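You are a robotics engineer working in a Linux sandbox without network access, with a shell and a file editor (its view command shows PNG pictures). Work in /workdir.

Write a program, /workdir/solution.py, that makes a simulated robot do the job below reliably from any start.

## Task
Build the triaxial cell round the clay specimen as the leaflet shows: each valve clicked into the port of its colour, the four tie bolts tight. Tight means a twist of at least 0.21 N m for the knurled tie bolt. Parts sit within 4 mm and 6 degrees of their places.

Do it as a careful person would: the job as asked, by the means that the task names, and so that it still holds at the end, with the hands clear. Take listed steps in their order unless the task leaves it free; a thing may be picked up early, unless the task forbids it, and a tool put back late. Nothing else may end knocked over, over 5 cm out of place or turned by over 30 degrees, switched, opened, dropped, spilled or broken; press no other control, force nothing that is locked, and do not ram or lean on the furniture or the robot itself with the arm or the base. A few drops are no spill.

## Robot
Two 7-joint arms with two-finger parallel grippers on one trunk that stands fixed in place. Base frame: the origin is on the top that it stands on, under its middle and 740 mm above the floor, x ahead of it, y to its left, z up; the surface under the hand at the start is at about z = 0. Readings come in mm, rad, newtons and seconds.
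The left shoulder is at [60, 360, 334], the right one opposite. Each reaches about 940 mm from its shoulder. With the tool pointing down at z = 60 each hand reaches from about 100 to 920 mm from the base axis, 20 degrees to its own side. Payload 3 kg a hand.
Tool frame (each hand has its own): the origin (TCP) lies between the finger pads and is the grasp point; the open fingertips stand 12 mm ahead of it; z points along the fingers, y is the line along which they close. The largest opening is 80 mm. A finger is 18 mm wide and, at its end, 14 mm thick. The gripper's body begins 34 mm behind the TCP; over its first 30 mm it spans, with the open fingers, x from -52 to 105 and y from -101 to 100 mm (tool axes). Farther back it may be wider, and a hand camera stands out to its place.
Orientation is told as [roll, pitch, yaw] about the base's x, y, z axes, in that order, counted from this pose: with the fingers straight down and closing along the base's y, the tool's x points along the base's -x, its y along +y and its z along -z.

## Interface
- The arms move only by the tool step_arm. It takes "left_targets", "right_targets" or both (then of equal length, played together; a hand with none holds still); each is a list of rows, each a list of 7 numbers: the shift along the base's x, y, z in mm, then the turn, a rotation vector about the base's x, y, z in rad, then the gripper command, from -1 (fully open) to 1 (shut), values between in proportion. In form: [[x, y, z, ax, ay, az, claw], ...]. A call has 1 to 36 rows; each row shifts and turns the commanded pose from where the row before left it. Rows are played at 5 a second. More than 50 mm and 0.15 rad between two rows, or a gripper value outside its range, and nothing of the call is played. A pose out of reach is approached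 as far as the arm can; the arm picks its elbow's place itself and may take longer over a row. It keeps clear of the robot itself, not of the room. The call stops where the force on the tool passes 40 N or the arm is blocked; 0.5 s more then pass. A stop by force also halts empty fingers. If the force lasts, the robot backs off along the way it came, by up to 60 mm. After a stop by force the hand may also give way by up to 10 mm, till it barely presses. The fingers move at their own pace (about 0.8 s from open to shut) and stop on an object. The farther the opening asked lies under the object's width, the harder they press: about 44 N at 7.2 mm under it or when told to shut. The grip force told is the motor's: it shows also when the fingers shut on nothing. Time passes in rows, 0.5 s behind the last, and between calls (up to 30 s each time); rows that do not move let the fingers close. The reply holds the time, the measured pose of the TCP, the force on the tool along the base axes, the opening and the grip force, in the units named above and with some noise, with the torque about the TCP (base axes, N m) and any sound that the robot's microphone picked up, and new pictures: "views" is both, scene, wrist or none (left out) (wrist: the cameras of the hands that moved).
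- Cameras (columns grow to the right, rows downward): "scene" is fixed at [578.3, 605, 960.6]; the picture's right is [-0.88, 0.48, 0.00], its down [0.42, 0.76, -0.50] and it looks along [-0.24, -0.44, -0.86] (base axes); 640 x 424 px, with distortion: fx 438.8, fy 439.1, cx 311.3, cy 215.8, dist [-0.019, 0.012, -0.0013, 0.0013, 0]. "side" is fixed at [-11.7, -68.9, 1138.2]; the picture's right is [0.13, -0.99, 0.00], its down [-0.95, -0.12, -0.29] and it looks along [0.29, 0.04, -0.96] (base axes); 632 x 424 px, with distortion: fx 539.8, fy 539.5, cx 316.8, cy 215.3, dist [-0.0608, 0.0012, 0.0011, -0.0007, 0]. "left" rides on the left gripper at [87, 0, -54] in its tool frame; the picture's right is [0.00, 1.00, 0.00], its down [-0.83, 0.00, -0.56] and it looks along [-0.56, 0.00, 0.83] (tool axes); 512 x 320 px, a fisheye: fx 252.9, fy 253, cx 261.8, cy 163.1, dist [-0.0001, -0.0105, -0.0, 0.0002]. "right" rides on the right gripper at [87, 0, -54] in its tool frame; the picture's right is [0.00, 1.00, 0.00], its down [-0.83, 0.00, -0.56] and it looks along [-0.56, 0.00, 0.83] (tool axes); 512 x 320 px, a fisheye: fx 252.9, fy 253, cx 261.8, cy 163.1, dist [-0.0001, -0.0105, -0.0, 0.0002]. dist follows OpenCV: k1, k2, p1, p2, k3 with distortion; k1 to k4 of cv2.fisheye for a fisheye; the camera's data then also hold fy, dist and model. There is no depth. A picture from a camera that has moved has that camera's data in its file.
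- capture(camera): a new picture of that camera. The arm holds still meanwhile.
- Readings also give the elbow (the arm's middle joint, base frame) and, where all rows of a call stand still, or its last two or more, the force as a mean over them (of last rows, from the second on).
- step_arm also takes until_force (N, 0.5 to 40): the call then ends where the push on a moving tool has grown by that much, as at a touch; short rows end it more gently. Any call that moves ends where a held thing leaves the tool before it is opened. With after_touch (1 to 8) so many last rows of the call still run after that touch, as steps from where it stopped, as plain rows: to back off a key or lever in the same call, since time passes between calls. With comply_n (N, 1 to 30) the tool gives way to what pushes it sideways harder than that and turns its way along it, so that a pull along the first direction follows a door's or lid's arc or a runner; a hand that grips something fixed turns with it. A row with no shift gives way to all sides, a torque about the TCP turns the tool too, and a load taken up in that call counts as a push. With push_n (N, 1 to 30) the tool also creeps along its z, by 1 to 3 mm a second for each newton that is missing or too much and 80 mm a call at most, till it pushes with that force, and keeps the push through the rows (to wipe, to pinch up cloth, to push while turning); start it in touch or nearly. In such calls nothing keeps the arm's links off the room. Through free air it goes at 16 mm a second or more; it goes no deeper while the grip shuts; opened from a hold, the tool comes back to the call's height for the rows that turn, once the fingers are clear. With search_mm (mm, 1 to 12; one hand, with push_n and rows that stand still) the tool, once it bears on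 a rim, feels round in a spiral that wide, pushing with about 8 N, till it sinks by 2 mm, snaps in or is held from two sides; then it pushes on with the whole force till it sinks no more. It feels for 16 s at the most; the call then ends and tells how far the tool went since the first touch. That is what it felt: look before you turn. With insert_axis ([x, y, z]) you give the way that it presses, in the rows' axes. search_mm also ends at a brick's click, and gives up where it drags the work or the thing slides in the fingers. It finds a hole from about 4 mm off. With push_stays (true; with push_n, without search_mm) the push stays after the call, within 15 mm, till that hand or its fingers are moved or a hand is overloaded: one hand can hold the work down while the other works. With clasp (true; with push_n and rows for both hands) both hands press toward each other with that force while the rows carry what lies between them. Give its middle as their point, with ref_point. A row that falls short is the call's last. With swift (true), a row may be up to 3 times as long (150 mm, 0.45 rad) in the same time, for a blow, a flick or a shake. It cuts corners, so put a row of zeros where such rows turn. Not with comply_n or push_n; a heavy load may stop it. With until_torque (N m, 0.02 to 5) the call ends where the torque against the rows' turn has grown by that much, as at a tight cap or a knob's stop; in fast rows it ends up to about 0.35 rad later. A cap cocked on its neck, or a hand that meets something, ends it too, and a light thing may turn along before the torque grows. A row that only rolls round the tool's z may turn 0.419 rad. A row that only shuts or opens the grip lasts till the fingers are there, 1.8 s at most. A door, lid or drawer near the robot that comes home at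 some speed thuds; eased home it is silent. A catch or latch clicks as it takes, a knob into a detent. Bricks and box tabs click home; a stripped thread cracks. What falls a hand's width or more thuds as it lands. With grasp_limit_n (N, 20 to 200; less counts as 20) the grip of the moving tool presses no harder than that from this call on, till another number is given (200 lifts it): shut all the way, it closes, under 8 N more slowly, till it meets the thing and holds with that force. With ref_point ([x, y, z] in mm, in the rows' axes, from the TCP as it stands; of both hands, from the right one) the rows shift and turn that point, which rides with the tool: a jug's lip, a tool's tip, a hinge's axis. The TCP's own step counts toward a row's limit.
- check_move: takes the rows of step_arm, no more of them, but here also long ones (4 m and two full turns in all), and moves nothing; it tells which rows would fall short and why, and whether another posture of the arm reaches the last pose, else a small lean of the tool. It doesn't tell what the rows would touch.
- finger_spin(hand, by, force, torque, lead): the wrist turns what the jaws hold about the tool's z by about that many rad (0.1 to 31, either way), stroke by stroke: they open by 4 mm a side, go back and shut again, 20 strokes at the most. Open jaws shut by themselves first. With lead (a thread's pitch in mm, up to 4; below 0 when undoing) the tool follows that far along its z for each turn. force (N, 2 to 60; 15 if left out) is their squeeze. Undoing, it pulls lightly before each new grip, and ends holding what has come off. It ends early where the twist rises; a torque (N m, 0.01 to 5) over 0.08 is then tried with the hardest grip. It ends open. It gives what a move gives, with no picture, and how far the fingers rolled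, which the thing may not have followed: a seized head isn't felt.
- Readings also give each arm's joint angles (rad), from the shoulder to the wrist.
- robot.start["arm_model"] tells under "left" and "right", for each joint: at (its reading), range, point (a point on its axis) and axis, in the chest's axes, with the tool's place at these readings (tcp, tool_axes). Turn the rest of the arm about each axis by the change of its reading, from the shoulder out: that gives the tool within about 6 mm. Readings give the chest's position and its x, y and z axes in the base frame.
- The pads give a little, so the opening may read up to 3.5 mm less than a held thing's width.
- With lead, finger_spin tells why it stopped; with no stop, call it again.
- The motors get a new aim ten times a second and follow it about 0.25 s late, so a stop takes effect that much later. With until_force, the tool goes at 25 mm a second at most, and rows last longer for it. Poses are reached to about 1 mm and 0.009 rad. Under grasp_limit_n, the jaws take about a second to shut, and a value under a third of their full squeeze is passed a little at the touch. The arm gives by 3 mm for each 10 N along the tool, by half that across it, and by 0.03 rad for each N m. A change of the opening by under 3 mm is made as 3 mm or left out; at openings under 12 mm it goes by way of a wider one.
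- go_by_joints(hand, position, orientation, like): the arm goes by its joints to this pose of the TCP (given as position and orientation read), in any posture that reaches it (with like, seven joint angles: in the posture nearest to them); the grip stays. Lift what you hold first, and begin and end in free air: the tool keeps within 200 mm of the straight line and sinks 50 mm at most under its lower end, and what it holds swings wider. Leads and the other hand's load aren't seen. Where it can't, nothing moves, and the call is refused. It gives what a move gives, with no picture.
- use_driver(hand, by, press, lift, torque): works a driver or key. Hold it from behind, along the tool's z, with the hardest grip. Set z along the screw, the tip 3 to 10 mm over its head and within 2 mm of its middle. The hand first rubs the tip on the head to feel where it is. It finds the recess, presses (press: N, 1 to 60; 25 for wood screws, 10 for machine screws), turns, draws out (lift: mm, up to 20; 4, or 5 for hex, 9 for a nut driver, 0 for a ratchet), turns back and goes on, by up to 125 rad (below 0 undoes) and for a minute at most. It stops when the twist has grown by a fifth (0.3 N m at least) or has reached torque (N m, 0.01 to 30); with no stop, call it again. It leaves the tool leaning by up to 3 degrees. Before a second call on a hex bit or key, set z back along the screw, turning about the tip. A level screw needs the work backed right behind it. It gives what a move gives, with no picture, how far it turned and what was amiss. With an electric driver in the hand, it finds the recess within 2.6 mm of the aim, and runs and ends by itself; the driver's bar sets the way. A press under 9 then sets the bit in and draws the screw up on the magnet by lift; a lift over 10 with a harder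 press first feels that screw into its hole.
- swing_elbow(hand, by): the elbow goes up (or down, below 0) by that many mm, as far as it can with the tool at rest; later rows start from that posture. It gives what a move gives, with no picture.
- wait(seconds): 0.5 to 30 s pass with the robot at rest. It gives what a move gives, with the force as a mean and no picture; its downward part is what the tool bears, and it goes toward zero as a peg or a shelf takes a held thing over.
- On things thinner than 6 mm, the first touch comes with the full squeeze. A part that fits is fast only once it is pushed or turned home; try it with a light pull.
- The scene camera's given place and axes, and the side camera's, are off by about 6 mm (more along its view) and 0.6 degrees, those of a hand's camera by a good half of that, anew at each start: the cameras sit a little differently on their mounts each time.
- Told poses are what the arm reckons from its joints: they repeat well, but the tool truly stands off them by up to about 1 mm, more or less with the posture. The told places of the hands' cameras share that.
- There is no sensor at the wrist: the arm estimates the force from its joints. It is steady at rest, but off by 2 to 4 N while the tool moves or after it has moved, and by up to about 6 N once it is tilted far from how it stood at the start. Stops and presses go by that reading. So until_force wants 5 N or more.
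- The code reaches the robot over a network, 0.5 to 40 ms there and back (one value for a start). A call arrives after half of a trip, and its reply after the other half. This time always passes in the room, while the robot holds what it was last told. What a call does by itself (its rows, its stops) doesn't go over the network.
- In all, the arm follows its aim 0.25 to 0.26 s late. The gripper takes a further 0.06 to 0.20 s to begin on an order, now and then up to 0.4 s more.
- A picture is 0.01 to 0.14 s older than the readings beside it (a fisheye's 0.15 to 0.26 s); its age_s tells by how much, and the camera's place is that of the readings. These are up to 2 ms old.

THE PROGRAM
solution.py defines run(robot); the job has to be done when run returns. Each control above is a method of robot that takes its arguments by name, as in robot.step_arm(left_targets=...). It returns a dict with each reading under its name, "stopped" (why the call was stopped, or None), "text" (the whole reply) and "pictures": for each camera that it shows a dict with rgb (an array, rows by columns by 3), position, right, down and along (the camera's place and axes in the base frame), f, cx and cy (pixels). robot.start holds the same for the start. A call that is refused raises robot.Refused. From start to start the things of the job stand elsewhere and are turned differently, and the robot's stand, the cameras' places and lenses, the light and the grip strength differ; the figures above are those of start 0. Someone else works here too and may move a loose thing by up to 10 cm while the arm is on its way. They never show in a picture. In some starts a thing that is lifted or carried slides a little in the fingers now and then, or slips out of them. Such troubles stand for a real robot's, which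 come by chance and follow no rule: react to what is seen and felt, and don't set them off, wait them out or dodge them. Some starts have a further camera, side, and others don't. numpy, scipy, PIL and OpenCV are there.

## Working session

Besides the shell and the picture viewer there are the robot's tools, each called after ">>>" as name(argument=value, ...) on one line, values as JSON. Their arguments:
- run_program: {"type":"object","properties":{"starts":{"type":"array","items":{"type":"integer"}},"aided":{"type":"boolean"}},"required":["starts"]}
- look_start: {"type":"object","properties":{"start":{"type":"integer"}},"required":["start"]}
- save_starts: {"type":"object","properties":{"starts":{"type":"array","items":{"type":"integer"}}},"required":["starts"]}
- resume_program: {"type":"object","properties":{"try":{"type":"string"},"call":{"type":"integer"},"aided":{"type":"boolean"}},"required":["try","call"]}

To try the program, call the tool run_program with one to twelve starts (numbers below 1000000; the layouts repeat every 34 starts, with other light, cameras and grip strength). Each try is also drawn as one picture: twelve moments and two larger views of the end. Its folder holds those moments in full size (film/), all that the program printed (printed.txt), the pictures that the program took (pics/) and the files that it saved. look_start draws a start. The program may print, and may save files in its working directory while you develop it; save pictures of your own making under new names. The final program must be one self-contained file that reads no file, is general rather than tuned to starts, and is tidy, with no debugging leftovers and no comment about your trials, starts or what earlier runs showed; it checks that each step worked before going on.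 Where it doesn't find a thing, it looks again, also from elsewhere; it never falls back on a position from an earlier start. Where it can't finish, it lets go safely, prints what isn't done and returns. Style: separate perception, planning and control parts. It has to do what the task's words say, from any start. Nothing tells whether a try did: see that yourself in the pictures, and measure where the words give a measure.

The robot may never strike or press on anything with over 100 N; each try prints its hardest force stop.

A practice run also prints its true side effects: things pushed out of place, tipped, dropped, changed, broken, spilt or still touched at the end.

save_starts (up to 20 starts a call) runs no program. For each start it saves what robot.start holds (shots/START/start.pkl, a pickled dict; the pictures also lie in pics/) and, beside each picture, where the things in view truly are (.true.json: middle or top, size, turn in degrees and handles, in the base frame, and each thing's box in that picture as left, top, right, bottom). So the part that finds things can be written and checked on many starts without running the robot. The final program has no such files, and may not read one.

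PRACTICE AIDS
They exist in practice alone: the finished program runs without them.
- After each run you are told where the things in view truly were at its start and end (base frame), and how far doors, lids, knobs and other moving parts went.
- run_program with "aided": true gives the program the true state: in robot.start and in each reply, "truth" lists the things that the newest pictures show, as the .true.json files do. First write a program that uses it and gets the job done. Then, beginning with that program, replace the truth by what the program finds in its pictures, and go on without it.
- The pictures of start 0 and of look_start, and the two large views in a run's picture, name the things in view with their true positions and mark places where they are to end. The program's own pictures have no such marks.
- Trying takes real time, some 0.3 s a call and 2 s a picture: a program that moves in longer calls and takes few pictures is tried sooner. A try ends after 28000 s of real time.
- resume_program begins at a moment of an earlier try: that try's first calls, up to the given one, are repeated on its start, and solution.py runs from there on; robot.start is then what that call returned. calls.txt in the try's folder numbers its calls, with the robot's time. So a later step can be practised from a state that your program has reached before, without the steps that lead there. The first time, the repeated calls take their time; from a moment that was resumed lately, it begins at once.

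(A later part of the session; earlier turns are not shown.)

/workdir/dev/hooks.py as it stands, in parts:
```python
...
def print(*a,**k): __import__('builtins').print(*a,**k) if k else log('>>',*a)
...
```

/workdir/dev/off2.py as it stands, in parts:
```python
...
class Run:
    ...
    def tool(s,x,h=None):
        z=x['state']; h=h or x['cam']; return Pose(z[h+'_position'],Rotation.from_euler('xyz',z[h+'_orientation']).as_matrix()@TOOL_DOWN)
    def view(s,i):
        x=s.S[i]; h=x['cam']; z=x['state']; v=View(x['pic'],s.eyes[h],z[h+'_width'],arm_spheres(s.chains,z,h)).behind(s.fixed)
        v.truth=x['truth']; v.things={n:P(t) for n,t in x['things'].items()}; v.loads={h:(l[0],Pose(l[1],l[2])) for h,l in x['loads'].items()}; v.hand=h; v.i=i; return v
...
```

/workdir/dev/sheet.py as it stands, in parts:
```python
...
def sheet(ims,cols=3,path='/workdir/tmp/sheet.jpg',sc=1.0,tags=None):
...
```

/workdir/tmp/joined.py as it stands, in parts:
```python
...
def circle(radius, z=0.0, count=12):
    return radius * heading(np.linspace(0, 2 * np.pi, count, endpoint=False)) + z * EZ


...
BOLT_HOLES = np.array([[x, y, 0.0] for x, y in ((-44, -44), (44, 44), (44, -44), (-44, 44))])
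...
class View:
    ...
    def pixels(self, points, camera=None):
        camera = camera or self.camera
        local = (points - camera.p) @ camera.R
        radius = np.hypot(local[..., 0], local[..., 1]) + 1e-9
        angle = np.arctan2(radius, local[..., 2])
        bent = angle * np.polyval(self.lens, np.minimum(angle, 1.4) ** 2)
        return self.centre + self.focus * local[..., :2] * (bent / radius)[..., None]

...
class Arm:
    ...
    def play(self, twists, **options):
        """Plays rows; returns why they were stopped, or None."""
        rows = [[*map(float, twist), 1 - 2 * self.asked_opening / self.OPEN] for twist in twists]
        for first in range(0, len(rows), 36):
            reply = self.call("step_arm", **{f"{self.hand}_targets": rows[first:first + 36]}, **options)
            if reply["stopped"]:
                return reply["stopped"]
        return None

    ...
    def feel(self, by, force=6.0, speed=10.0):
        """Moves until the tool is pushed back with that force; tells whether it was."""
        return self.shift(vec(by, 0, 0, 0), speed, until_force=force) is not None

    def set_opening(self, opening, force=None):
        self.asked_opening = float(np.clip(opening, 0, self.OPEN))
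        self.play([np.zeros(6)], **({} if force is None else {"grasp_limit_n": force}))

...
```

```bash
cd /workdir && cut -c1-300 runs/022_start28/log.txt | grep -v "best_for_either" | sed 's/step_arm //; s/until_force/uf/; s/grasp_limit_n/gl/' | awk '/insert_bolt bolt 1/{f=1} f' | grep -v "'gl': 20}" | grep -v "around base"
```

```text
[ 739.8] == insert_bolt bolt 1
[ 744.3]    around bolt 1 #89 q0.83 n97 moved [ 0.9 -1.5  0. ] err [ 2.  -1.3 -0.5] tilt 0.0/0
[ 749.7]     {'uf': 9} R p=[412.5, -339.0, 189.1] F=[0.2, 1.3, 0.2] Tz=0.01 w=40.8 g=0.1 
[ 752.2]     {'gl': 200} R p=[412.5, -339.3, 190.2] F=[0.7, 1.3, 0.5] Tz=0.11 w=27.2 g=38.0 
[ 757.7]    held bolt 1 #90 q0.91 n118 moved [ 3.18 -0.09  0.46  0.07  1.39 -0.  ] err [ 1.7  0.5 -0.9] tilt 1.5/0 before err [ 2.5  0.3 -0.4] tilt 0.1/0
[ 757.7]    measure refit plate #90 q0.71 n236 moved [-0.2 -0.  -0.1] err [ 0.8  0.2 -0.1] tilt 0.0/0 yaw 0.6
[ 761.2]    held bolt 1 #91 q0.93 n119 moved [-0.03 -0.08  0.    0.05 -0.03 -0.  ] err [ 1.3  0.2 -1. ] tilt 1.5/0 before err [ 1.3  0.2 -1. ] tilt 1.5/0
[ 761.2]    measure refit plate #91 q0.72 n260 moved [-0.1  0.  -0.1] err [ 0.8  0.1 -0.2] tilt 0.0/0 yaw 0.7
[ 763.9]     {'uf': 6.0} R p=[217.3, 41.0, 353.7] F=[0.6, 1.2, -0.5] Tz=0.07 w=27.0 g=38.2 
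[ 763.9]    lower short -0.9
[ 770.0]     {'uf': 10} R p=[215.3, 43.5, 214.2] F=[0.9, -0.8, -0.7] Tz=0.04 w=27.0 g=38.0 
[ 770.0]    lower short 0.3
[ 772.6]     {'uf': 6.0} R p=[212.3, 44.4, 203.4] F=[0.3, 0.9, -2.1] Tz=0.05 w=27.0 g=37.9 @ 10 (right hand): touch
[ 772.6]    lower short -0.7
[ 778.1]    measure refit bolt 1 #92 q0.60 n58 moved [ 2.9  0.7 -0. ] err [ 1.8  0.8 -0.2] tilt 0.0/0
[ 778.1] == insert_bolt bolt 2
[ 782.5]    around bolt 2 #93 q0.83 n81 moved [ 1.4 -2.1  0. ] err [ 50.1 -13.7  -0.5] tilt 0.0/0
[ 788.4]     {'uf': 9} R p=[510.1, -364.7, 190.2] F=[0.5, 0.6, 0.5] Tz=0.06 w=42.0 g=0.0 
[ 789.6]     {'gl': 200} R p=[510.1, -364.7, 190.2] F=[0.5, 0.5, 0.6] Tz=0.06 w=27.0 g=37.8 
[ 798.3]    held bolt 2 #94 q0.90 n119 moved [-3.08  0.83  1.01 -0.19 -0.29 -0.  ] err [ 84.   94.9 193.1] tilt 0.5/0 before err [ 81.3  95.1 194.1] tilt 0.1/0
[ 798.3]    measure refit plate #94 q0.88 n236 moved [-1.  -0.1 -0.2] err [ 0.5 -0.5 -0.4] tilt 0.0/0 yaw -0.2
[ 801.1]    held bolt 2 #95 q0.94 n119 moved [ 1.8   0.01  0.05 -0.    0.75 -0.  ] err [ 79.9  96.3 166.5] tilt 0.8/0 before err [ 80.4  96.1 166.5] tilt 0.1/0
[ 801.1]    measure refit plate #95 q0.85 n248 moved [-0.3 -0.1 -0.1] err [ 0.5 -0.  -0.5] tilt 0.0/0 yaw -0.2
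[ 805.6]     {'uf': 6.0} R p=[287.9, 140.9, 363.3] F=[0.1, -1.0, 1.0] Tz=-0.01 w=27.0 g=38.2 @ 8 (right hand): touch
[ 805.6]    lower short 8.0
[ 822.7]     {'push_n': 9, 'search_mm': 3} R p=[288.0, 138.4, 363.3] F=[1.4, 1.8, 6.9] Tz=-0.02 w=27.0 g=38.0 the right tool went since the first touch: [0.4, -2.5, -0.1]
[ 822.7] >> trouble: the bolt 2 does not find its way in
[ 822.7] == recover
[ 825.8] == insert_bolt bolt 2
[ 827.8]    held bolt 2 #96 q0.88 n118 moved [ 0.78 -0.25  0.19  0.04  0.39  0.  ] err [ 81.4  96.3 194.3] tilt 0.2/0 before err [ 81.5  96.4 194.5] tilt 0.2/0
[ 827.8]    measure refit plate #96 q0.88 n233 moved [-0.1  0.4 -0.1] err [ 0.3 -0.1 -0.6] tilt 0.0/0 yaw 0.1
[ 830.8]    held bolt 2 #97 q0.91 n120 moved [-0.24 -0.18 -0.01  0.08 -0.06 -0.  ] err [ 81.1  96.  166.5] tilt 0.2/0 before err [ 80.9  96.1 166.5] tilt 0.3/0
[ 830.8]    measure refit plate #97 q0.86 n242 moved [ 0.  -0.2 -0.1] err [ 0.1  0.1 -0.7] tilt 0.0/0 yaw 0.1
[ 835.3]     {'uf': 6.0} R p=[287.5, 140.8, 363.1] F=[1.6, -0.7, 0.7] Tz=0.04 w=27.0 g=38.0 @ 9 (right hand): touch
[ 835.3]    lower short 7.7
[ 852.2]     {'push_n': 9, 'search_mm': 3} R p=[288.3, 138.6, 362.9] F=[-0.6, 1.0, 7.1] Tz=0.01 w=27.0 g=37.7 the right tool went since the first touch: [0.8, -2.2, -0.1]
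[ 853.3]     {'uf': 10} R p=[289.2, 137.8, 362.9] F=[0.1, 1.2, 2.2] Tz=-0.02 w=27.0 g=38.3 @ 3 (right hand): touch
[ 853.3]    lower short 148.2
[ 854.5]     {'uf': 6.0} R p=[289.0, 137.5, 362.9] F=[-0.3, 1.5, 1.5] Tz=-0.01 w=27.0 g=37.9 @ 3 (right hand): touch
[ 854.5]    lower short 158.2
[ 854.5] >> trouble: the bolt 2 does not reach its thread
[ 854.5] == recover
[ 857.6] == insert_bolt bolt 2
[ 859.7]    held bolt 2 #98 q0.88 n120 moved [-0.16 -0.13  0.2   0.04  0.19 -0.  ] err [ 80.9  95.7 194.4] tilt 0.5/0 before err [ 80.4  95.9 194.6] tilt 0.3/0
[ 859.7]    measure refit plate #98 q0.89 n233 moved [ 0.5  0.4 -0. ] err [ 0.7 -0.  -0.7] tilt 0.0/0 yaw 0.1
[ 861.7]    held bolt 2 #99 q0.91 n120 moved [ 0.64 -0.08 -0.19  0.03  0.07 -0.  ] err [ 82.   95.6 166.9] tilt 0.1/0 before err [ 82.5  95.5 166.7] tilt 0.1/0
[ 861.7]    measure refit plate #99 q0.86 n239 moved [-0.2 -0.  -0. ] err [ 0.6  0.2 -0.7] tilt 0.0/0 yaw 0.1
[ 866.4]     {'uf': 6.0} R p=[288.8, 140.7, 363.1] F=[0.8, 0.8, 1.8] Tz=-0.08 w=27.0 g=38.1 @ 9 (right hand): touch
[ 866.4]    lower short 7.7
[ 883.5]     {'push_n': 9, 'search_mm': 3} R p=[289.3, 138.6, 362.9] F=[1.5, 0.4, 6.3] Tz=-0.02 w=27.0 g=38.2 the right tool went since the first touch: [0.5, -2.2, -0.1]
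[ 884.5]     {'uf': 10} R p=[289.0, 138.2, 362.9] F=[-0.3, 0.2, 2.3] Tz=0.07 w=27.0 g=37.8 @ 3 (right hand): touch
[ 884.5]    lower short 148.2
[ 885.9]     {'uf': 6.0} R p=[288.9, 137.9, 362.9] F=[0.5, -0.3, 1.4] Tz=0.02 w=27.0 g=37.9 @ 4 (right hand): touch
[ 885.9]    lower short 158.2
[ 885.9] >> trouble: the bolt 2 does not reach its thread
[ 885.9] == recover
[ 889.0] == insert_bolt bolt 2
[ 891.1]    held bolt 2 #100 q0.88 n117 moved [ 1.77 -0.08 -0.55  0.02  0.3  -0.  ] err [ 80.1  96.3 195. ] tilt 0.3/0 before err [ 81.4  96.1 194.5] tilt 0.1/0
[ 891.1]    measure refit plate #100 q0.88 n229 moved [ 0.4  0.2 -0.1] err [ 0.8  0.3 -0.8] tilt 0.0/0 yaw 0.1
[ 894.8]    held bolt 2 #101 q0.92 n119 moved [-2.88  0.18  0.59 -0.05 -0.47  0.  ] err [ 84.3  96.7 165.9] tilt 0.4/0 before err [ 82.3  97.1 166.4] tilt 0.5/0
[ 894.8]    measure refit plate #101 q0.86 n244 moved [-0.2 -0.3 -0. ] err [ 0.7  0.1 -0.8] tilt 0.0/0 yaw 0.1
[ 898.5]     {'uf': 6.0} R p=[288.4, 140.5, 362.9] F=[0.0, 0.1, 2.3] Tz=0.0 w=27.0 g=37.7 @ 8 (right hand): touch
[ 898.5]    lower short 7.4
[ 915.6]     {'push_n': 9, 'search_mm': 3} R p=[288.2, 137.9, 362.8] F=[-0.2, 1.9, 7.2] Tz=-0.14 w=27.0 g=37.7 the right tool went since the first touch: [-0.1, -2.6, -0.1]
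[ 916.6]     {'uf': 10} R p=[288.5, 137.7, 362.8] F=[-0.6, 2.6, 1.8] Tz=-0.02 w=27.0 g=37.8 @ 3 (right hand): touch
[ 916.6]    lower short 148.0
[ 918.0]     {'uf': 6.0} R p=[288.6, 137.5, 362.8] F=[-1.3, 0.2, 1.5] Tz=0.06 w=27.0 g=38.2 @ 4 (right hand): touch
[ 918.0]    lower short 158.0
[ 918.0] >> trouble: the bolt 2 does not reach its thread
[ 918.0] == recover
[ 921.2] == insert_bolt bolt 2
[ 923.2]    held bolt 2 #102 q0.93 n118 moved [ 1.4  -0.06 -0.45  0.01  0.22  0.  ] err [ 79.8  95.8 195. ] tilt 0.3/0 before err [ 80.8  95.6 194.6] tilt 0.1/0
[ 923.2]    measure refit plate #102 q0.88 n232 moved [ 0.3  0.2 -0. ] err [ 0.7 -0.  -0.8] tilt 0.0/0 yaw 0.0
[ 927.6]    held bolt 2 #103 q0.90 n120 moved [-0.16  0.04  0.08 -0.01 -0.   -0.  ] err [ 83.1  95.7 166.7] tilt 0.3/0 before err [ 82.9  95.7 166.7] tilt 0.3/0
[ 927.6]    measure refit plate #103 q0.86 n235 moved [-0.1 -0.2  0. ] err [ 0.8  0.2 -0.8] tilt 0.0/0 yaw -0.0
[ 932.1]     {'uf': 6.0} R p=[289.0, 140.7, 362.8] F=[0.0, 0.5, 0.2] Tz=0.0 w=27.0 g=38.4 @ 9 (right hand): touch
[ 932.1]    lower short 7.7
[ 946.4]     {'push_n': 9, 'search_mm': 3} R p=[293.0, 141.4, 282.6] F=[0.1, -0.7, -0.3] Tz=0.0 w=27.0 g=38.3 the right tool went since the first touch: [3.8, 0.5, -80.1]
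[ 949.7]     {'uf': 10} R p=[292.6, 141.5, 213.8] F=[0.5, 1.1, -0.1] Tz=0.03 w=27.0 g=38.4 
[ 949.7]    lower short -0.6
[ 952.3]     {'uf': 6.0} R p=[292.7, 140.8, 202.8] F=[-0.1, -0.6, -1.6] Tz=0.03 w=27.2 g=37.7 
[ 952.3]    lower short -1.6
[ 957.3]    measure refit bolt 2 #104 q0.49 n32 moved [-2.5 -2.4 -0. ] err [81.4 94.4 -0.2] tilt 0.0/0
[ 957.3] == insert_bolt bolt 3
[ 963.4]    around bolt 3 #105 q0.87 n99 moved [0.5 0.9 0. ] err [ 0.5  0.6 -0.5] tilt 0.0/0
[ 968.0]     {'uf': 9} R p=[460.9, -350.6, 190.2] F=[-1.0, 0.6, 0.8] Tz=0.05 w=42.2 g=0.2 
[ 969.4]     {'gl': 200} R p=[460.5, -350.7, 190.3] F=[0.2, -0.4, 1.2] Tz=0.05 w=26.8 g=38.5 
[ 975.1]    held bolt 3 #106 q0.74 n119 moved [-8.14 -0.25  0.81  0.13 -1.73  0.  ] err [ 5.1 -1.1 -0.4] tilt 1.8/0 before err [0.1 0.3 0.4] tilt 0.0/0
[ 975.1]    measure refit plate #106 q0.85 n145 moved [-0.6 -0.   0. ] err [ 0.1 -0.4 -0.8] tilt 0.0/0 yaw 0.5
[ 978.6]    held bolt 3 #107 q0.71 n119 moved [-0.31  0.05  0.6   0.02  0.41 -0.  ] err [ 6.1 -1.6 -2. ] tilt 0.7/2 before err [ 5.1 -1.4 -1.4] tilt 0.4/2
[ 978.6]    measure refit plate #107 q0.83 n151 moved [ 0.  -0.   0.1] err [-0.1 -0.2 -0.7] tilt 0.0/0 yaw 0.4
[ 981.7]     {'uf': 6.0} R p=[296.4, 54.4, 363.4] F=[-0.2, -0.7, 1.6] Tz=-0.06 w=27.0 g=38.5 @ 9 (right hand): touch
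[ 981.7]    lower short 7.7
[ 998.8]     {'push_n': 9, 'search_mm': 3} R p=[296.2, 52.1, 363.2] F=[1.0, 0.4, 6.6] Tz=0.05 w=27.0 g=38.3 the right tool went since the first touch: [0.3, -2.4, -0.1]
[ 999.8]     {'uf': 10} R p=[295.7, 51.6, 363.4] F=[0.5, 1.0, 2.6] Tz=0.01 w=27.0 g=37.9 @ 2 (right hand): touch
[ 999.8]    lower short 148.4
[1001.1]     {'uf': 6.0} R p=[295.9, 52.4, 363.3] F=[0.7, 0.3, 1.2] Tz=0.01 w=27.0 g=38.0 @ 4 (right hand): touch
[1001.1]    lower short 158.3
[1001.1] >> trouble: the bolt 3 does not reach its thread
[1001.1] == recover
[1004.2] == insert_bolt bolt 3
[1007.2]    held bolt 3 #108 q0.82 n118 moved [-5.68 -0.07  0.26  0.01 -1.42  0.  ] err [ 7.9 -4.2 -2.6] tilt 1.6/1 before err [ 5.1 -2.5 -2.2] tilt 0.2/1
[1007.2]    measure refit plate #108 q0.89 n144 moved [ 0.8  0.  -0. ] err [ 0.1 -0.3 -0.8] tilt 0.0/0 yaw 0.2
[1010.0]    held bolt 3 #109 q0.86 n117 moved [-3.09  0.26  0.19 -0.06 -0.77 -0.  ] err [10.1 -4.7 -2.4] tilt 0.2/3 before err [ 8.5 -3.9 -2.1] tilt 0.6/3
[1010.0]    measure refit plate #109 q0.86 n136 moved [ 0.1 -0.  -0. ] err [ 0.2 -0.3 -0.8] tilt 0.0/0 yaw 0.3
[1014.6]     {'uf': 6.0} R p=[296.3, 55.6, 362.8] F=[0.9, 0.6, 2.6] Tz=0.08 w=27.0 g=38.1 @ 9 (right hand): touch
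[1014.6]    lower short 6.1
[1015.7]     {'uf': 10} R p=[296.4, 55.8, 362.8] F=[-0.2, 0.2, 0.9] Tz=-0.01 w=27.0 g=37.9 @ 3 (right hand): touch
[1015.7]    lower short 146.8
[1017.0]     {'uf': 6.0} R p=[296.6, 56.0, 362.8] F=[-0.4, 0.1, 0.8] Tz=0.0 w=27.0 g=37.4 @ 4 (right hand): touch
[1017.0]    lower short 156.8
[1017.0] >> trouble: the bolt 3 does not reach its thread
[1017.0] == recover
[1020.2] == insert_bolt bolt 3
[1022.6]    held bolt 3 #110 q0.87 n119 moved [ 4.83 -0.23 -0.43  0.06  1.09  0.  ] err [ 7.8 -1.1 -2.7] tilt 1.2/4 before err [10.7 -1.8 -3.4] tilt 0.1/4
[1022.6]    measure refit plate #110 q0.83 n155 moved [-0.7 -0.1  0. ] err [ 0.3 -0.1 -0.8] tilt 0.0/0 yaw 0.3
[1025.6]    held bolt 3 #111 q0.87 n119 moved [ 1.2  -0.16 -0.11  0.05  0.29  0.  ] err [ 7.6 -2.  -2. ] tilt 0.6/3 before err [ 8.3 -2.1 -2.1] tilt 0.4/3
[1025.6]    measure refit plate #111 q0.81 n152 moved [-0.3  0.2  0.1] err [ 0.1 -0.3 -0.7] tilt 0.0/0 yaw 0.3
[1030.1]     {'uf': 6.0} R p=[296.0, 53.8, 363.2] F=[-0.6, 0.6, 1.4] Tz=0.0 w=27.0 g=38.3 @ 8 (right hand): touch
[1030.1]    lower short 7.4
[1047.2]     {'push_n': 9, 'search_mm': 3} R p=[296.3, 51.4, 363.0] F=[1.1, 0.3, 7.4] Tz=-0.08 w=27.0 g=38.3 the right tool went since the first touch: [0.1, -2.5, -0.1]
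[1048.2]     {'uf': 10} R p=[296.1, 51.5, 363.0] F=[-0.4, 1.2, 0.6] Tz=-0.05 w=27.0 g=38.1 @ 3 (right hand): touch
[1048.2]    lower short 147.9
[1049.5]     {'uf': 6.0} R p=[295.3, 51.5, 363.1] F=[-0.6, -0.3, 2.1] Tz=-0.11 w=27.0 g=38.3 @ 4 (right hand): touch
[1049.5]    lower short 158.0
[1049.5] >> trouble: the bolt 3 does not reach its thread
[1049.5] == recover
[1052.6] == insert_bolt bolt 3
[1054.8]    held bolt 3 #112 q0.73 n117 moved [ 3.55 -0.13 -0.29  0.05  1.09  0.  ] err [ 5.9 -1.6 -2.1] tilt 0.9/2 before err [ 7.6 -2.  -2.4] tilt 0.3/2
[1054.8]    measure refit plate #112 q0.84 n146 moved [ 0.2 -0.3  0. ] err [ 0.1 -0.4 -0.7] tilt 0.0/0 yaw 0.3
[1057.1]    held bolt 3 #113 q0.83 n117 moved [ 8.58 -0.3  -0.87  0.08  2.36  0.  ] err [ 1.3 -0.2 -0.5] tilt 2.7/1 before err [ 5.8 -1.2 -1.4] tilt 0.4/1
[1057.1]    measure refit plate #113 q0.81 n151 moved [-0.2  0.1  0. ] err [-0.  -0.4 -0.6] tilt 0.0/0 yaw 0.3
[1061.4]     {'uf': 6.0} R p=[296.2, 54.1, 353.4] F=[-0.6, 0.3, 0.7] Tz=0.01 w=27.0 g=38.2 
[1061.4]    lower short -0.9
[1067.5]     {'uf': 10} R p=[297.0, 53.9, 213.8] F=[0.1, -0.7, 0.0] Tz=0.02 w=27.0 g=37.8 
[1067.5]    lower short 0.1
[1069.9]     {'uf': 6.0} R p=[296.7, 53.9, 205.7] F=[0.9, -1.8, 1.4] Tz=-0.03 w=27.0 g=38.2 @ 10 (right hand): touch
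[1069.9]    lower short 2.1
[1069.9] >> trouble: the bolt 3 does not reach its thread
[1069.9] == recover
[1075.1] == insert_bolt bolt 3
[1077.0]    held bolt 3 #114 q0.73 n117 moved [-0.01 -0.04 -0.12  0.01 -0.03 -0.  ] err [ 1.7 -1.  -0.3] tilt 0.2/1 before err [ 1.7 -1.  -0.4] tilt 0.1/1
[1077.0]    measure refit plate #114 q0.83 n146 moved [-0.5  0.6  0. ] err [ 0.5  0.  -0.6] tilt 0.0/0 yaw 0.2
[1081.5]    held bolt 3 #115 q0.80 n118 moved [ 0.91  0.03  0.07 -0.    0.27 -0.  ] err [ 1.6 -0.7 -0.8] tilt 0.2/1 before err [ 2.1 -0.9 -0.7] tilt 0.3/1
[1081.5]    measure refit plate #115 q0.81 n151 moved [-0.2  0.1  0. ] err [ 0.4  0.2 -0.6] tilt 0.0/0 yaw 0.2
[1085.6]     {'uf': 6.0} R p=[296.0, 55.1, 354.3] F=[-0.8, -0.6, 0.7] Tz=0.0 w=27.0 g=37.6 
[1085.6]    lower short 0.0
[1091.9]     {'uf': 10} R p=[296.1, 54.0, 213.2] F=[3.2, -0.3, 0.4] Tz=0.01 w=27.0 g=38.2 
[1091.9]    lower short -0.4
[1094.2]     {'uf': 6.0} R p=[296.9, 54.9, 205.8] F=[2.1, -1.1, 0.7] Tz=0.03 w=27.0 g=37.4 @ 9 (right hand): touch
[1094.2]    lower short 2.2
[1094.2] >> trouble: the bolt 3 does not reach its thread
[1094.2] Traceback (most recent call last):
  File "solution.py", line 2111, in run
    try: _run(robot)
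         ~~~~^^^^^^^
  File "solution.py", line 2075, in run
    job.persist(job.insert_bolt, name)
    ~~~~~~~~~~~^^^^^^^^^^^^^^^^^^^^^^^
  File "solution.py", line 2064, in persist
    raise Trouble("too many troubles")
<run_path>.Trouble: too many troubles

[1094.2] real 1259 cpu 115
```

View /workdir/runs/022_start28/film.png

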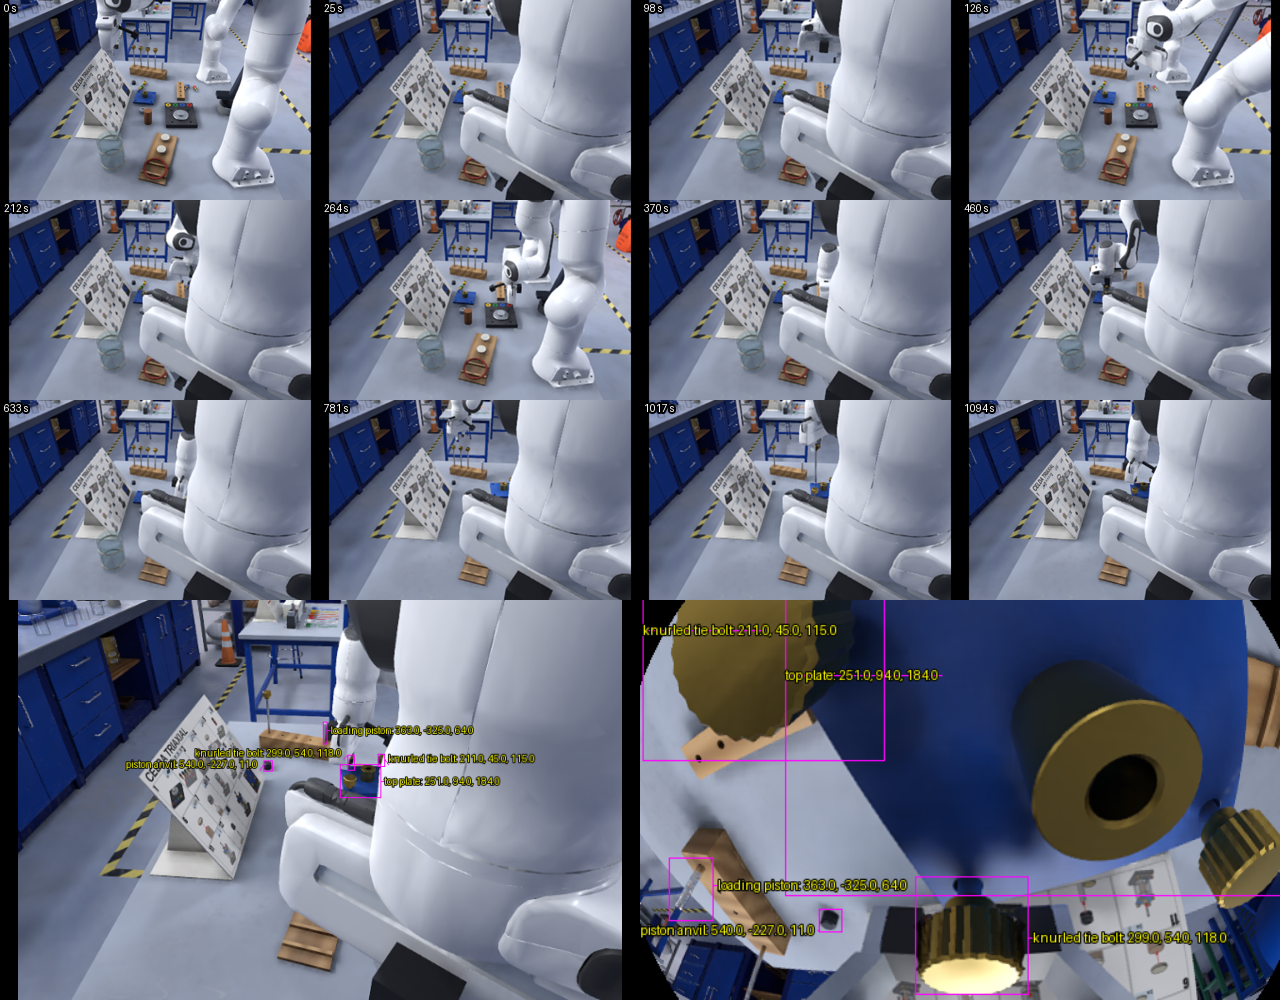

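```bash
cd /workdir/dev && cat > t_x.py <<'EOF'
from off2 import *
r=Run('022_start28')
ims=[]
for i in (90,91,94,95,106,107):
    v=r.view(i); n,h=v.loads['right']; tip=v.pixels(v.tool(h.p)); 
    M=np.array([[6,0,6*(35-tip[0])],[0,6,6*(30-tip[1])]])
    ims.append(cv2.warpAffine(np.ascontiguousarray(v.rgb[:,:,::-1]),M,(420,420),flags=cv2.INTER_CUBIC))
    cv2.circle(ims[-1],(210,180),3,(0,0,255),-1)
top=np.hstack([cv2.resize(r.view(i).rgb[:,:,::-1],(840,525)) for i in (91,107)])
cv2.imwrite('../tmp/sheet.jpg',np.vstack([top,np.hstack(ims[:4])]))
EOF
python3 t_x.py; cat fitrim.py
```

```text
from off2 import *
def fit_rims(pairs,name,rims=None,lines=None,walls=None,centred=False):
    """pairs: (view, pose). Fits each rim (dr,dz,[dx,dy]), each line (2 offsets) and wall radius."""
    look=look_of(name); keep=(look.rims,look.lines,look.walls); out=[]
    def run(build,x,free):
        for win in (4,3,2,1.5):
            look.rims,look.lines,look.walls=build(x); A=[];b=[];w=[]
            for v,p in pairs:
                m=match_edges(v,name,p,win)
                if not len(m.points): continue
                r=misfit(m,p); J=[]
                for d in free(m.points,x): J.append((misfit(m._replace(points=m.points+0.01*d),p)-r)/0.01)
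                A.append(np.array(J).T); b.append(r); w.append(m.strength/(1+(r/win*2)**2)**2)
            if not A: return x,0,0,0
            A,b,w=np.vstack(A),np.concatenate(b),np.concatenate(w)
            dx=-np.linalg.solve(A.T@(A*w[:,None])+0.3*np.eye(len(x)),A.T@(w*b)); x=x+dx
        res=b+A@dx
        return x,len(b),np.mean(w),np.sqrt(np.average(res**2,weights=w+1e-9))
    for r,c in (keep[0] if rims is None else rims):
        c=vec(c) if np.ndim(c) else c*EZ
        k=2 if centred else 4
        def cen(x): return c+vec(x[2:] if k==4 else (0,0),x[1])
        x,n,q,e=run(lambda x:([(r+x[0],cen(x))],[],[]),np.zeros(k),lambda P,x:[unit(P-cen(x)),EZ,EX,EY][:k])
        print(f'  rim r{r}->{r+x[0]:.2f} at {c}->{cen(x)} n{n} w{q:.2f} rms{e:.2f}')
    for a,b in (keep[1] if lines is None else lines):
        u=np.cross(unit(vec(b)-a),EZ); 
        x,n,q,e=run(lambda x:([],[(a+x[0]*u+x[1]*EZ,b+x[0]*u+x[1]*EZ)],[]),np.zeros(2),lambda P,x:[u,EZ])
        print(f'  line mid {(vec(a)+b)/2} shift {x[0]*u+x[1]*EZ} n{n} w{q:.2f} rms{e:.2f}')
    for r,a,b in (keep[2] if walls is None else walls):
        x,n,q,e=run(lambda x:([],[],[(r+x[0],a,b)]),np.zeros(1),lambda P,x:[unit(P*vec(1,1,0))])
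        print(f'  wall r{r}->{r+x[0]:.2f} {a}..{b} n{n} w{q:.2f} rms{e:.2f}')
    look.rims,look.lines,look.walls=keep
if __name__=='__main__':
    r=Run('017*'); o=solids_of(r.things,['base']); pairs=[]
    for h,idx in (('right',range(12,20)),('left',range(20,28))):
        V=[r.view(i).behind(o) for i in idx]; f=calibrate(V,r.things['base']); print(h,f.quality,f.pose.p,r.eyes[h].correction.p,np.degrees(rotvec_of(r.eyes[h].correction.R)))
        pairs+=[(v,measure([v],'base',f.pose).pose) for v in V]
    fit_rims(pairs,'base')
    fit_rims(pairs,'base',[(19,44),(37,33),(39,31)],[],[])
```

View /workdir/tmp/sheet.jpg

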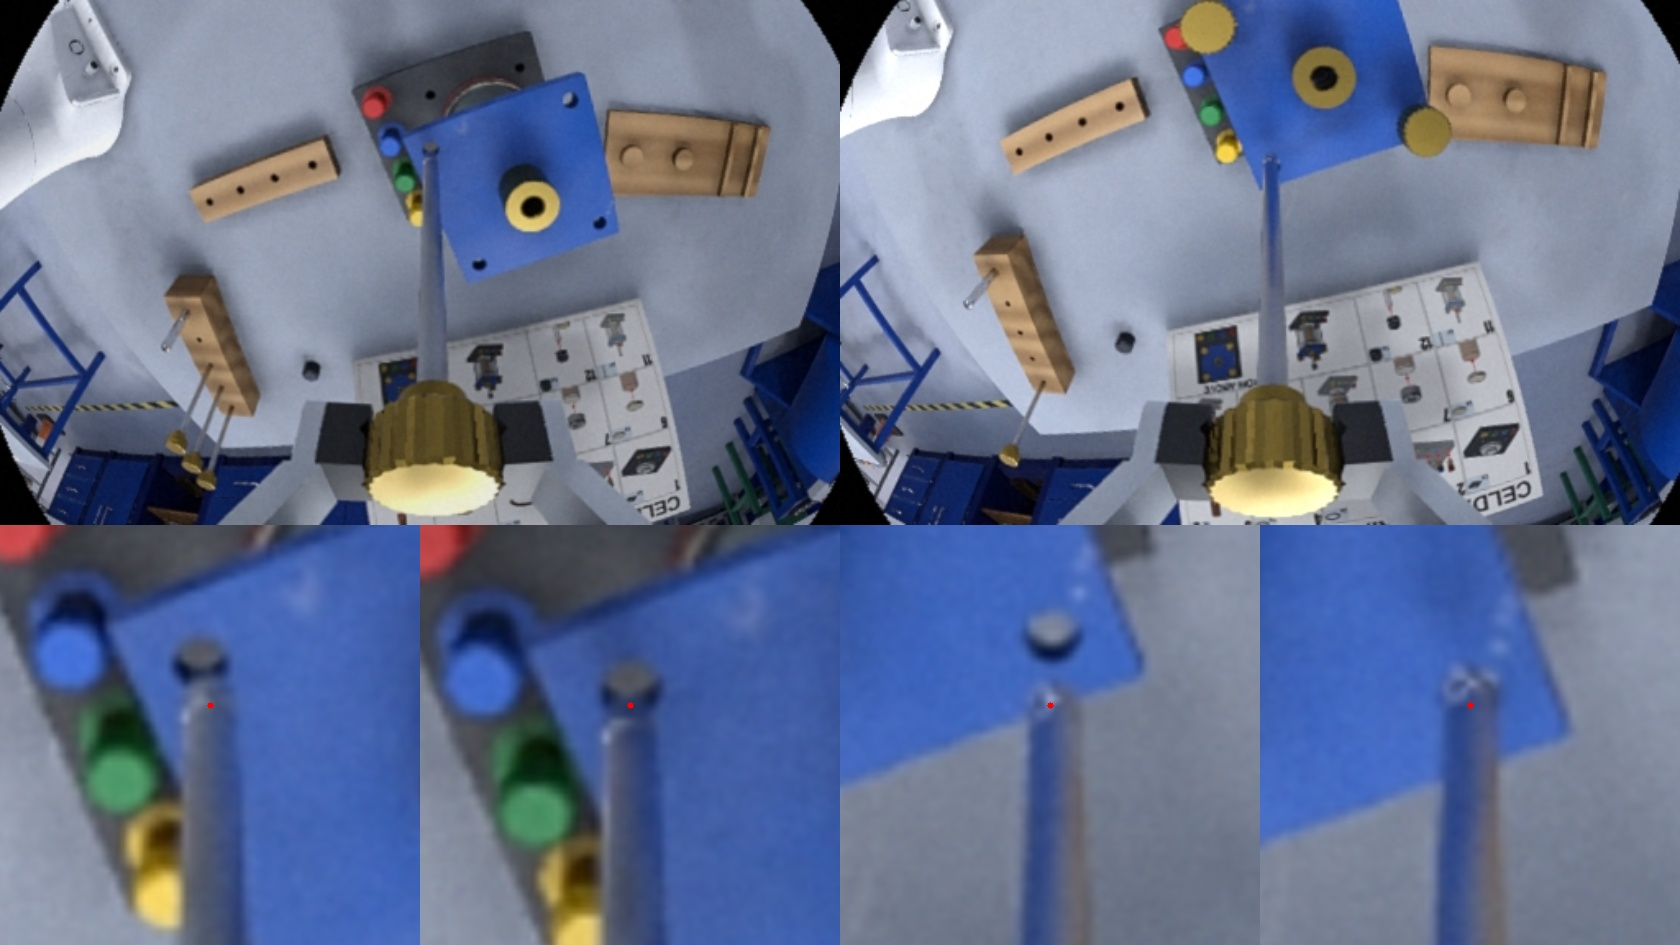

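```bash
cd /workdir/dev && cat > t_x.py <<'EOF'
from off2 import *
r=Run('022_start28')
for i in (89,90,91,92,93,94,95,105,106,107):
    v=r.view(i); t=r.tool(r.S[i]); s=''
    if v.loads: n,h=v.loads['right']; P_=t*h; s=f'held {h.p} {h.axis*57.3} tip {P_.p} axis {P_.axis*57.3}'
    print(i,t.p,t.axis*57.3,round(np.degrees(t.yaw)),s)
    if i in(91,95,107): print('   base',v.things['base'](BOLT_HOLES)[:,:2].ravel(),'plate',v.things['plate'](BOLT_HOLES)[:,:2].ravel())
    print('      ',[(t['centre'],t['tilt']) for t in v.truth if t['name'].startswith('knur')])
EOF
python3 t_x.py; grep -n "" ../runs/022_start28/calls.txt | awk -F: '$1>=575 && $1<=600' | cut -c1-250
```

```text
89 [ 412.3 -337.7  265.6] [  0.    0.  -57.3] 120 
       [([411.0, -338.0, 102.0], 0), ([460.0, -351.0, 102.0], 0)]
90 [211.4  46.  398.3] [ -0.11   0.03 -57.3 ] 165 held [ -0.26   0.   184.2 ] [  0.    0.  -57.3] tip [211.29  46.03 214.1 ] axis [ 0.11 -0.03 57.3 ]
       [([209.0, 46.0, 310.0], 0), ([460.0, -351.0, 102.0], 0)]
91 [217.9  41.2 370.4] [  0.02   0.53 -57.3 ] 165 held [  2.93  -0.09 184.66] [ -1.4    0.07 -57.28] tip [215.12  43.56 185.76] axis [ 1.35 -0.82 57.28]
   base [211.    46.19 291.59 141.02 298.71  53.31 203.88 133.9 ] plate [290.51 142.7  215.    43.77 203.29 130.98 302.22  55.48]
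       [([216.0, 42.0, 282.0], 0), ([460.0, -351.0, 102.0], 0)]
92 [218.3  41.  398.8] [ -0.05   0.72 -57.3 ] 165 
       [([210.0, 44.0, 115.0], 0), ([460.0, -351.0, 102.0], 0)]
93 [ 508.7 -363.   265.1] [  0.04  -0.16 -57.3 ] 150 
       [([210.0, 44.0, 115.0], 0), ([460.0, -351.0, 102.0], 0)]
94 [291.1 139.4 398. ] [  0.17  -0.05 -57.3 ] 165 held [  0.37   0.   184.2 ] [ -0.11  -0.   -57.3 ] tip [291.27 139.35 213.8 ] axis [-0.06  0.02 57.3 ]
       [([210.0, 44.0, 115.0], 0), ([460.0, -351.0, 102.0], 0)]
95 [288.4 140.1 371.6] [ -0.28  -0.16 -57.3 ] 165 held [ -2.71   0.83 185.21] [  0.17  -0.19 -57.3 ] tip [290.33 139.68 186.38] axis [ 0.07  0.03 57.3 ]
   base [211.29  44.16 290.89 139.83 298.92  52.19 203.26 131.79] plate [290.8  139.75 212.19  43.27 203.25 130.81 299.74  52.21]
       [([210.0, 44.0, 115.0], 0), ([460.0, -351.0, 102.0], 0)]
105 [ 460.6 -350.1  265.1] [  0.11   0.23 -57.3 ] 90 
       [([211.0, 45.0, 115.0], 0), ([460.0, -351.0, 102.0], 0)]
106 [300.   53.2 398.2] [  0.28  -0.07 -57.3 ] 165 held [  1.08   0.   184.2 ] [ -0.29  -0.   -57.3 ] tip [299.85  53.24 214.  ] axis [ 0.  -0.  57.3]
       [([211.0, 45.0, 115.0], 0), ([300.0, 53.0, 309.0], 0)]
107 [298.2  53.5 371.7] [ -1.59   0.26 -57.28] 165 held [ -7.06  -0.25 185.01] [  1.45   0.13 -57.28] tip [299.8   52.23 186.57] axis [ 0.23  0.25 57.3 ]
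   base [212.19  44.93 291.99 140.42 299.84  52.77 204.34 132.58] plate [291.7  140.59 212.48  44.61 204.1  132.21 300.08  52.99]
       [([211.0, 45.0, 115.0], 0), ([295.0, 54.0, 283.0], 2)]
575:575 752.2 s step_arm
576:576 753.8 s step_arm
577:577 755.4 s go_by_joints
578:578 756.7 s go_by_joints
579:579 757.7 s wait
580:580 757.8 s capture
581:581 758.6 s step_arm
582:582 759.5 s step_arm
583:583 760.2 s step_arm
584:584 761.2 s wait
585:585 761.2 s capture
586:586 763.9 s step_arm
587:587 770.0 s step_arm
588:588 772.6 s step_arm
589:589 774.0 s step_arm
590:590 777.1 s step_arm
591:591 778.1 s wait
592:592 778.1 s capture
593:593 779.8 s step_arm
594:594 781.4 s go_by_joints
595:595 782.5 s wait
596:596 782.5 s capture
597:597 783.3 s step_arm
598:598 784.6 s step_arm
599:599 785.3 s step_arm
600:600 786.0 s step_arm
```

```bash
cd /workdir/dev && cat > t_x.py <<'EOF'
from off2 import *
r=Run('022_start28')
for i in range(85,97):
    v=r.view(i); t=r.tool(r.S[i]); s=''
    if v.loads and v.loads['right'][0]=='plate': n,h=v.loads['right']; P_=t*h; s=f'held {P_.p} {np.degrees(P_.yaw):.1f}'
    T={t['name']:t for t in v.truth}
    print(i,t.p,round(np.degrees(t.yaw),1),s,[(n,v.things[n].p[:2],round(np.degrees(v.things[n].yaw),1)) for n in('base','plate') if n in v.things],[(T[n]['centre'],T[n]['yaw']) for n in('cell base','top plate') if n in T])
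EOF
python3 t_x.py | sed 's/np.float64//g; s/array//g'; grep "around base #9[0-6]" ../runs/022_start28/log.txt
```

```text
85 [448.8 -67.7 110.8] 164.9  [('base', ([251.09,  93.42]), (4.3)), ('plate', ([448.62, -66.65]), (176.8))] [([253.0, 69.0, 22.0], 4.0), ([448.0, -67.0, 23.0], -93.0)]
86 [251.8  92.9 237.1] 172.2 held [251.56  93.11 202.1 ] -175.8 [('base', ([251.09,  93.42]), (4.3))] [([253.0, 69.0, 22.0], 4.0), ([251.0, 93.0, 225.0], -85.0)]
87 [254.5  92.7 209.2] 171.8 held [253.58  92.71 174.65] -175.6 [('base', ([251.73,  93.67]), (4.6))] [([253.0, 69.0, 22.0], 4.0), ([253.0, 92.0, 197.0], -86.0)]
88 [255.1  93.2 236.7] 172.3  [('base', ([251.7 ,  93.43]), (4.6)), ('plate', ([253.77,  93.01]), (-175.1))] [([253.0, 69.0, 22.0], 4.0), ([252.0, 93.0, 184.0], -83.0)]
89 [ 412.3 -337.7  265.6] 119.9  [('base', ([251.55,  93.7 ]), (4.6)), ('plate', ([253.22,  93.33]), (-172.5))] [([253.0, 69.0, 22.0], 4.0), ([252.0, 93.0, 184.0], -83.0)]
90 [211.4  46.  398.3] 165.1  [('base', ([251.55,  93.7 ]), (4.6)), ('plate', ([253.22,  93.33]), (-172.5))] [([253.0, 69.0, 22.0], 4.0), ([252.0, 93.0, 184.0], -83.0)]
91 [217.9  41.2 370.4] 165.2  [('base', ([251.29,  93.6 ]), (4.6)), ('plate', ([252.75,  93.23]), (-172.4))] [([253.0, 69.0, 22.0], 4.0), ([252.0, 93.0, 184.0], -83.0)]
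92 [218.3  41.  398.8] 165.2  [('base', ([251.42,  93.5 ]), (4.7)), ('plate', ([252.8 ,  93.14]), (-172.3))] [([253.0, 68.0, 22.0], 5.0), ([251.0, 92.0, 184.0], -84.0)]
93 [ 508.7 -363.   265.1] 150.1  [('base', ([250.63,  92.07]), (5.1)), ('plate', ([252.02,  91.72]), (-171.9))] [([253.0, 68.0, 22.0], 5.0), ([251.0, 92.0, 184.0], -84.0)]
94 [291.1 139.4 398. ] 164.7  [('base', ([250.63,  92.07]), (5.1)), ('plate', ([252.02,  91.72]), (-171.9))] [([253.0, 68.0, 22.0], 5.0), ([251.0, 92.0, 184.0], -84.0)]
95 [288.4 140.1 371.6] 165.2  [('base', ([251.09,  91.99]), (5.2)), ('plate', ([251.49,  91.51]), (-174.2))] [([253.0, 68.0, 22.0], 5.0), ([251.0, 92.0, 184.0], -84.0)]
96 [288.4 141.1 399.5] 164.7  [('base', ([251.42,  92.53]), (5.3)), ('plate', ([251.49,  91.97]), (-174.2))] [([253.0, 68.0, 22.0], 5.0), ([251.0, 92.0, 184.0], -85.0)]
[ 757.7]    around base #90 q0.84 n124 moved [-0.3 -0.1  0. ] err [ 0.2  0.7 -0. ] tilt 0.0/0 yaw 0.6
[ 761.2]    around base #91 q0.86 n132 moved [ 0.1 -0.1  0. ] err [ 0.4  0.6 -0. ] tilt 0.0/0 yaw 0.7
[ 778.1]    around base #92 q0.93 n122 moved [-0.8 -1.4  0. ] err [-0.2  0.2 -0. ] tilt 0.0/0 yaw 0.1
[ 798.3]    around base #94 q0.94 n50 moved [ 0.5 -0.1  0. ] err [ 0.3  0.1 -0. ] tilt 0.0/0 yaw 0.2
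[ 801.1]    around base #95 q1.00 n52 moved [0.3 0.5 0. ] err [ 0.6  0.6 -0. ] tilt 0.0/0 yaw 0.3
[ 827.8]    around base #96 q0.94 n52 moved [-0.  -0.5  0. ] err [ 0.6  0.1 -0. ] tilt 0.0/0 yaw 0.3
```

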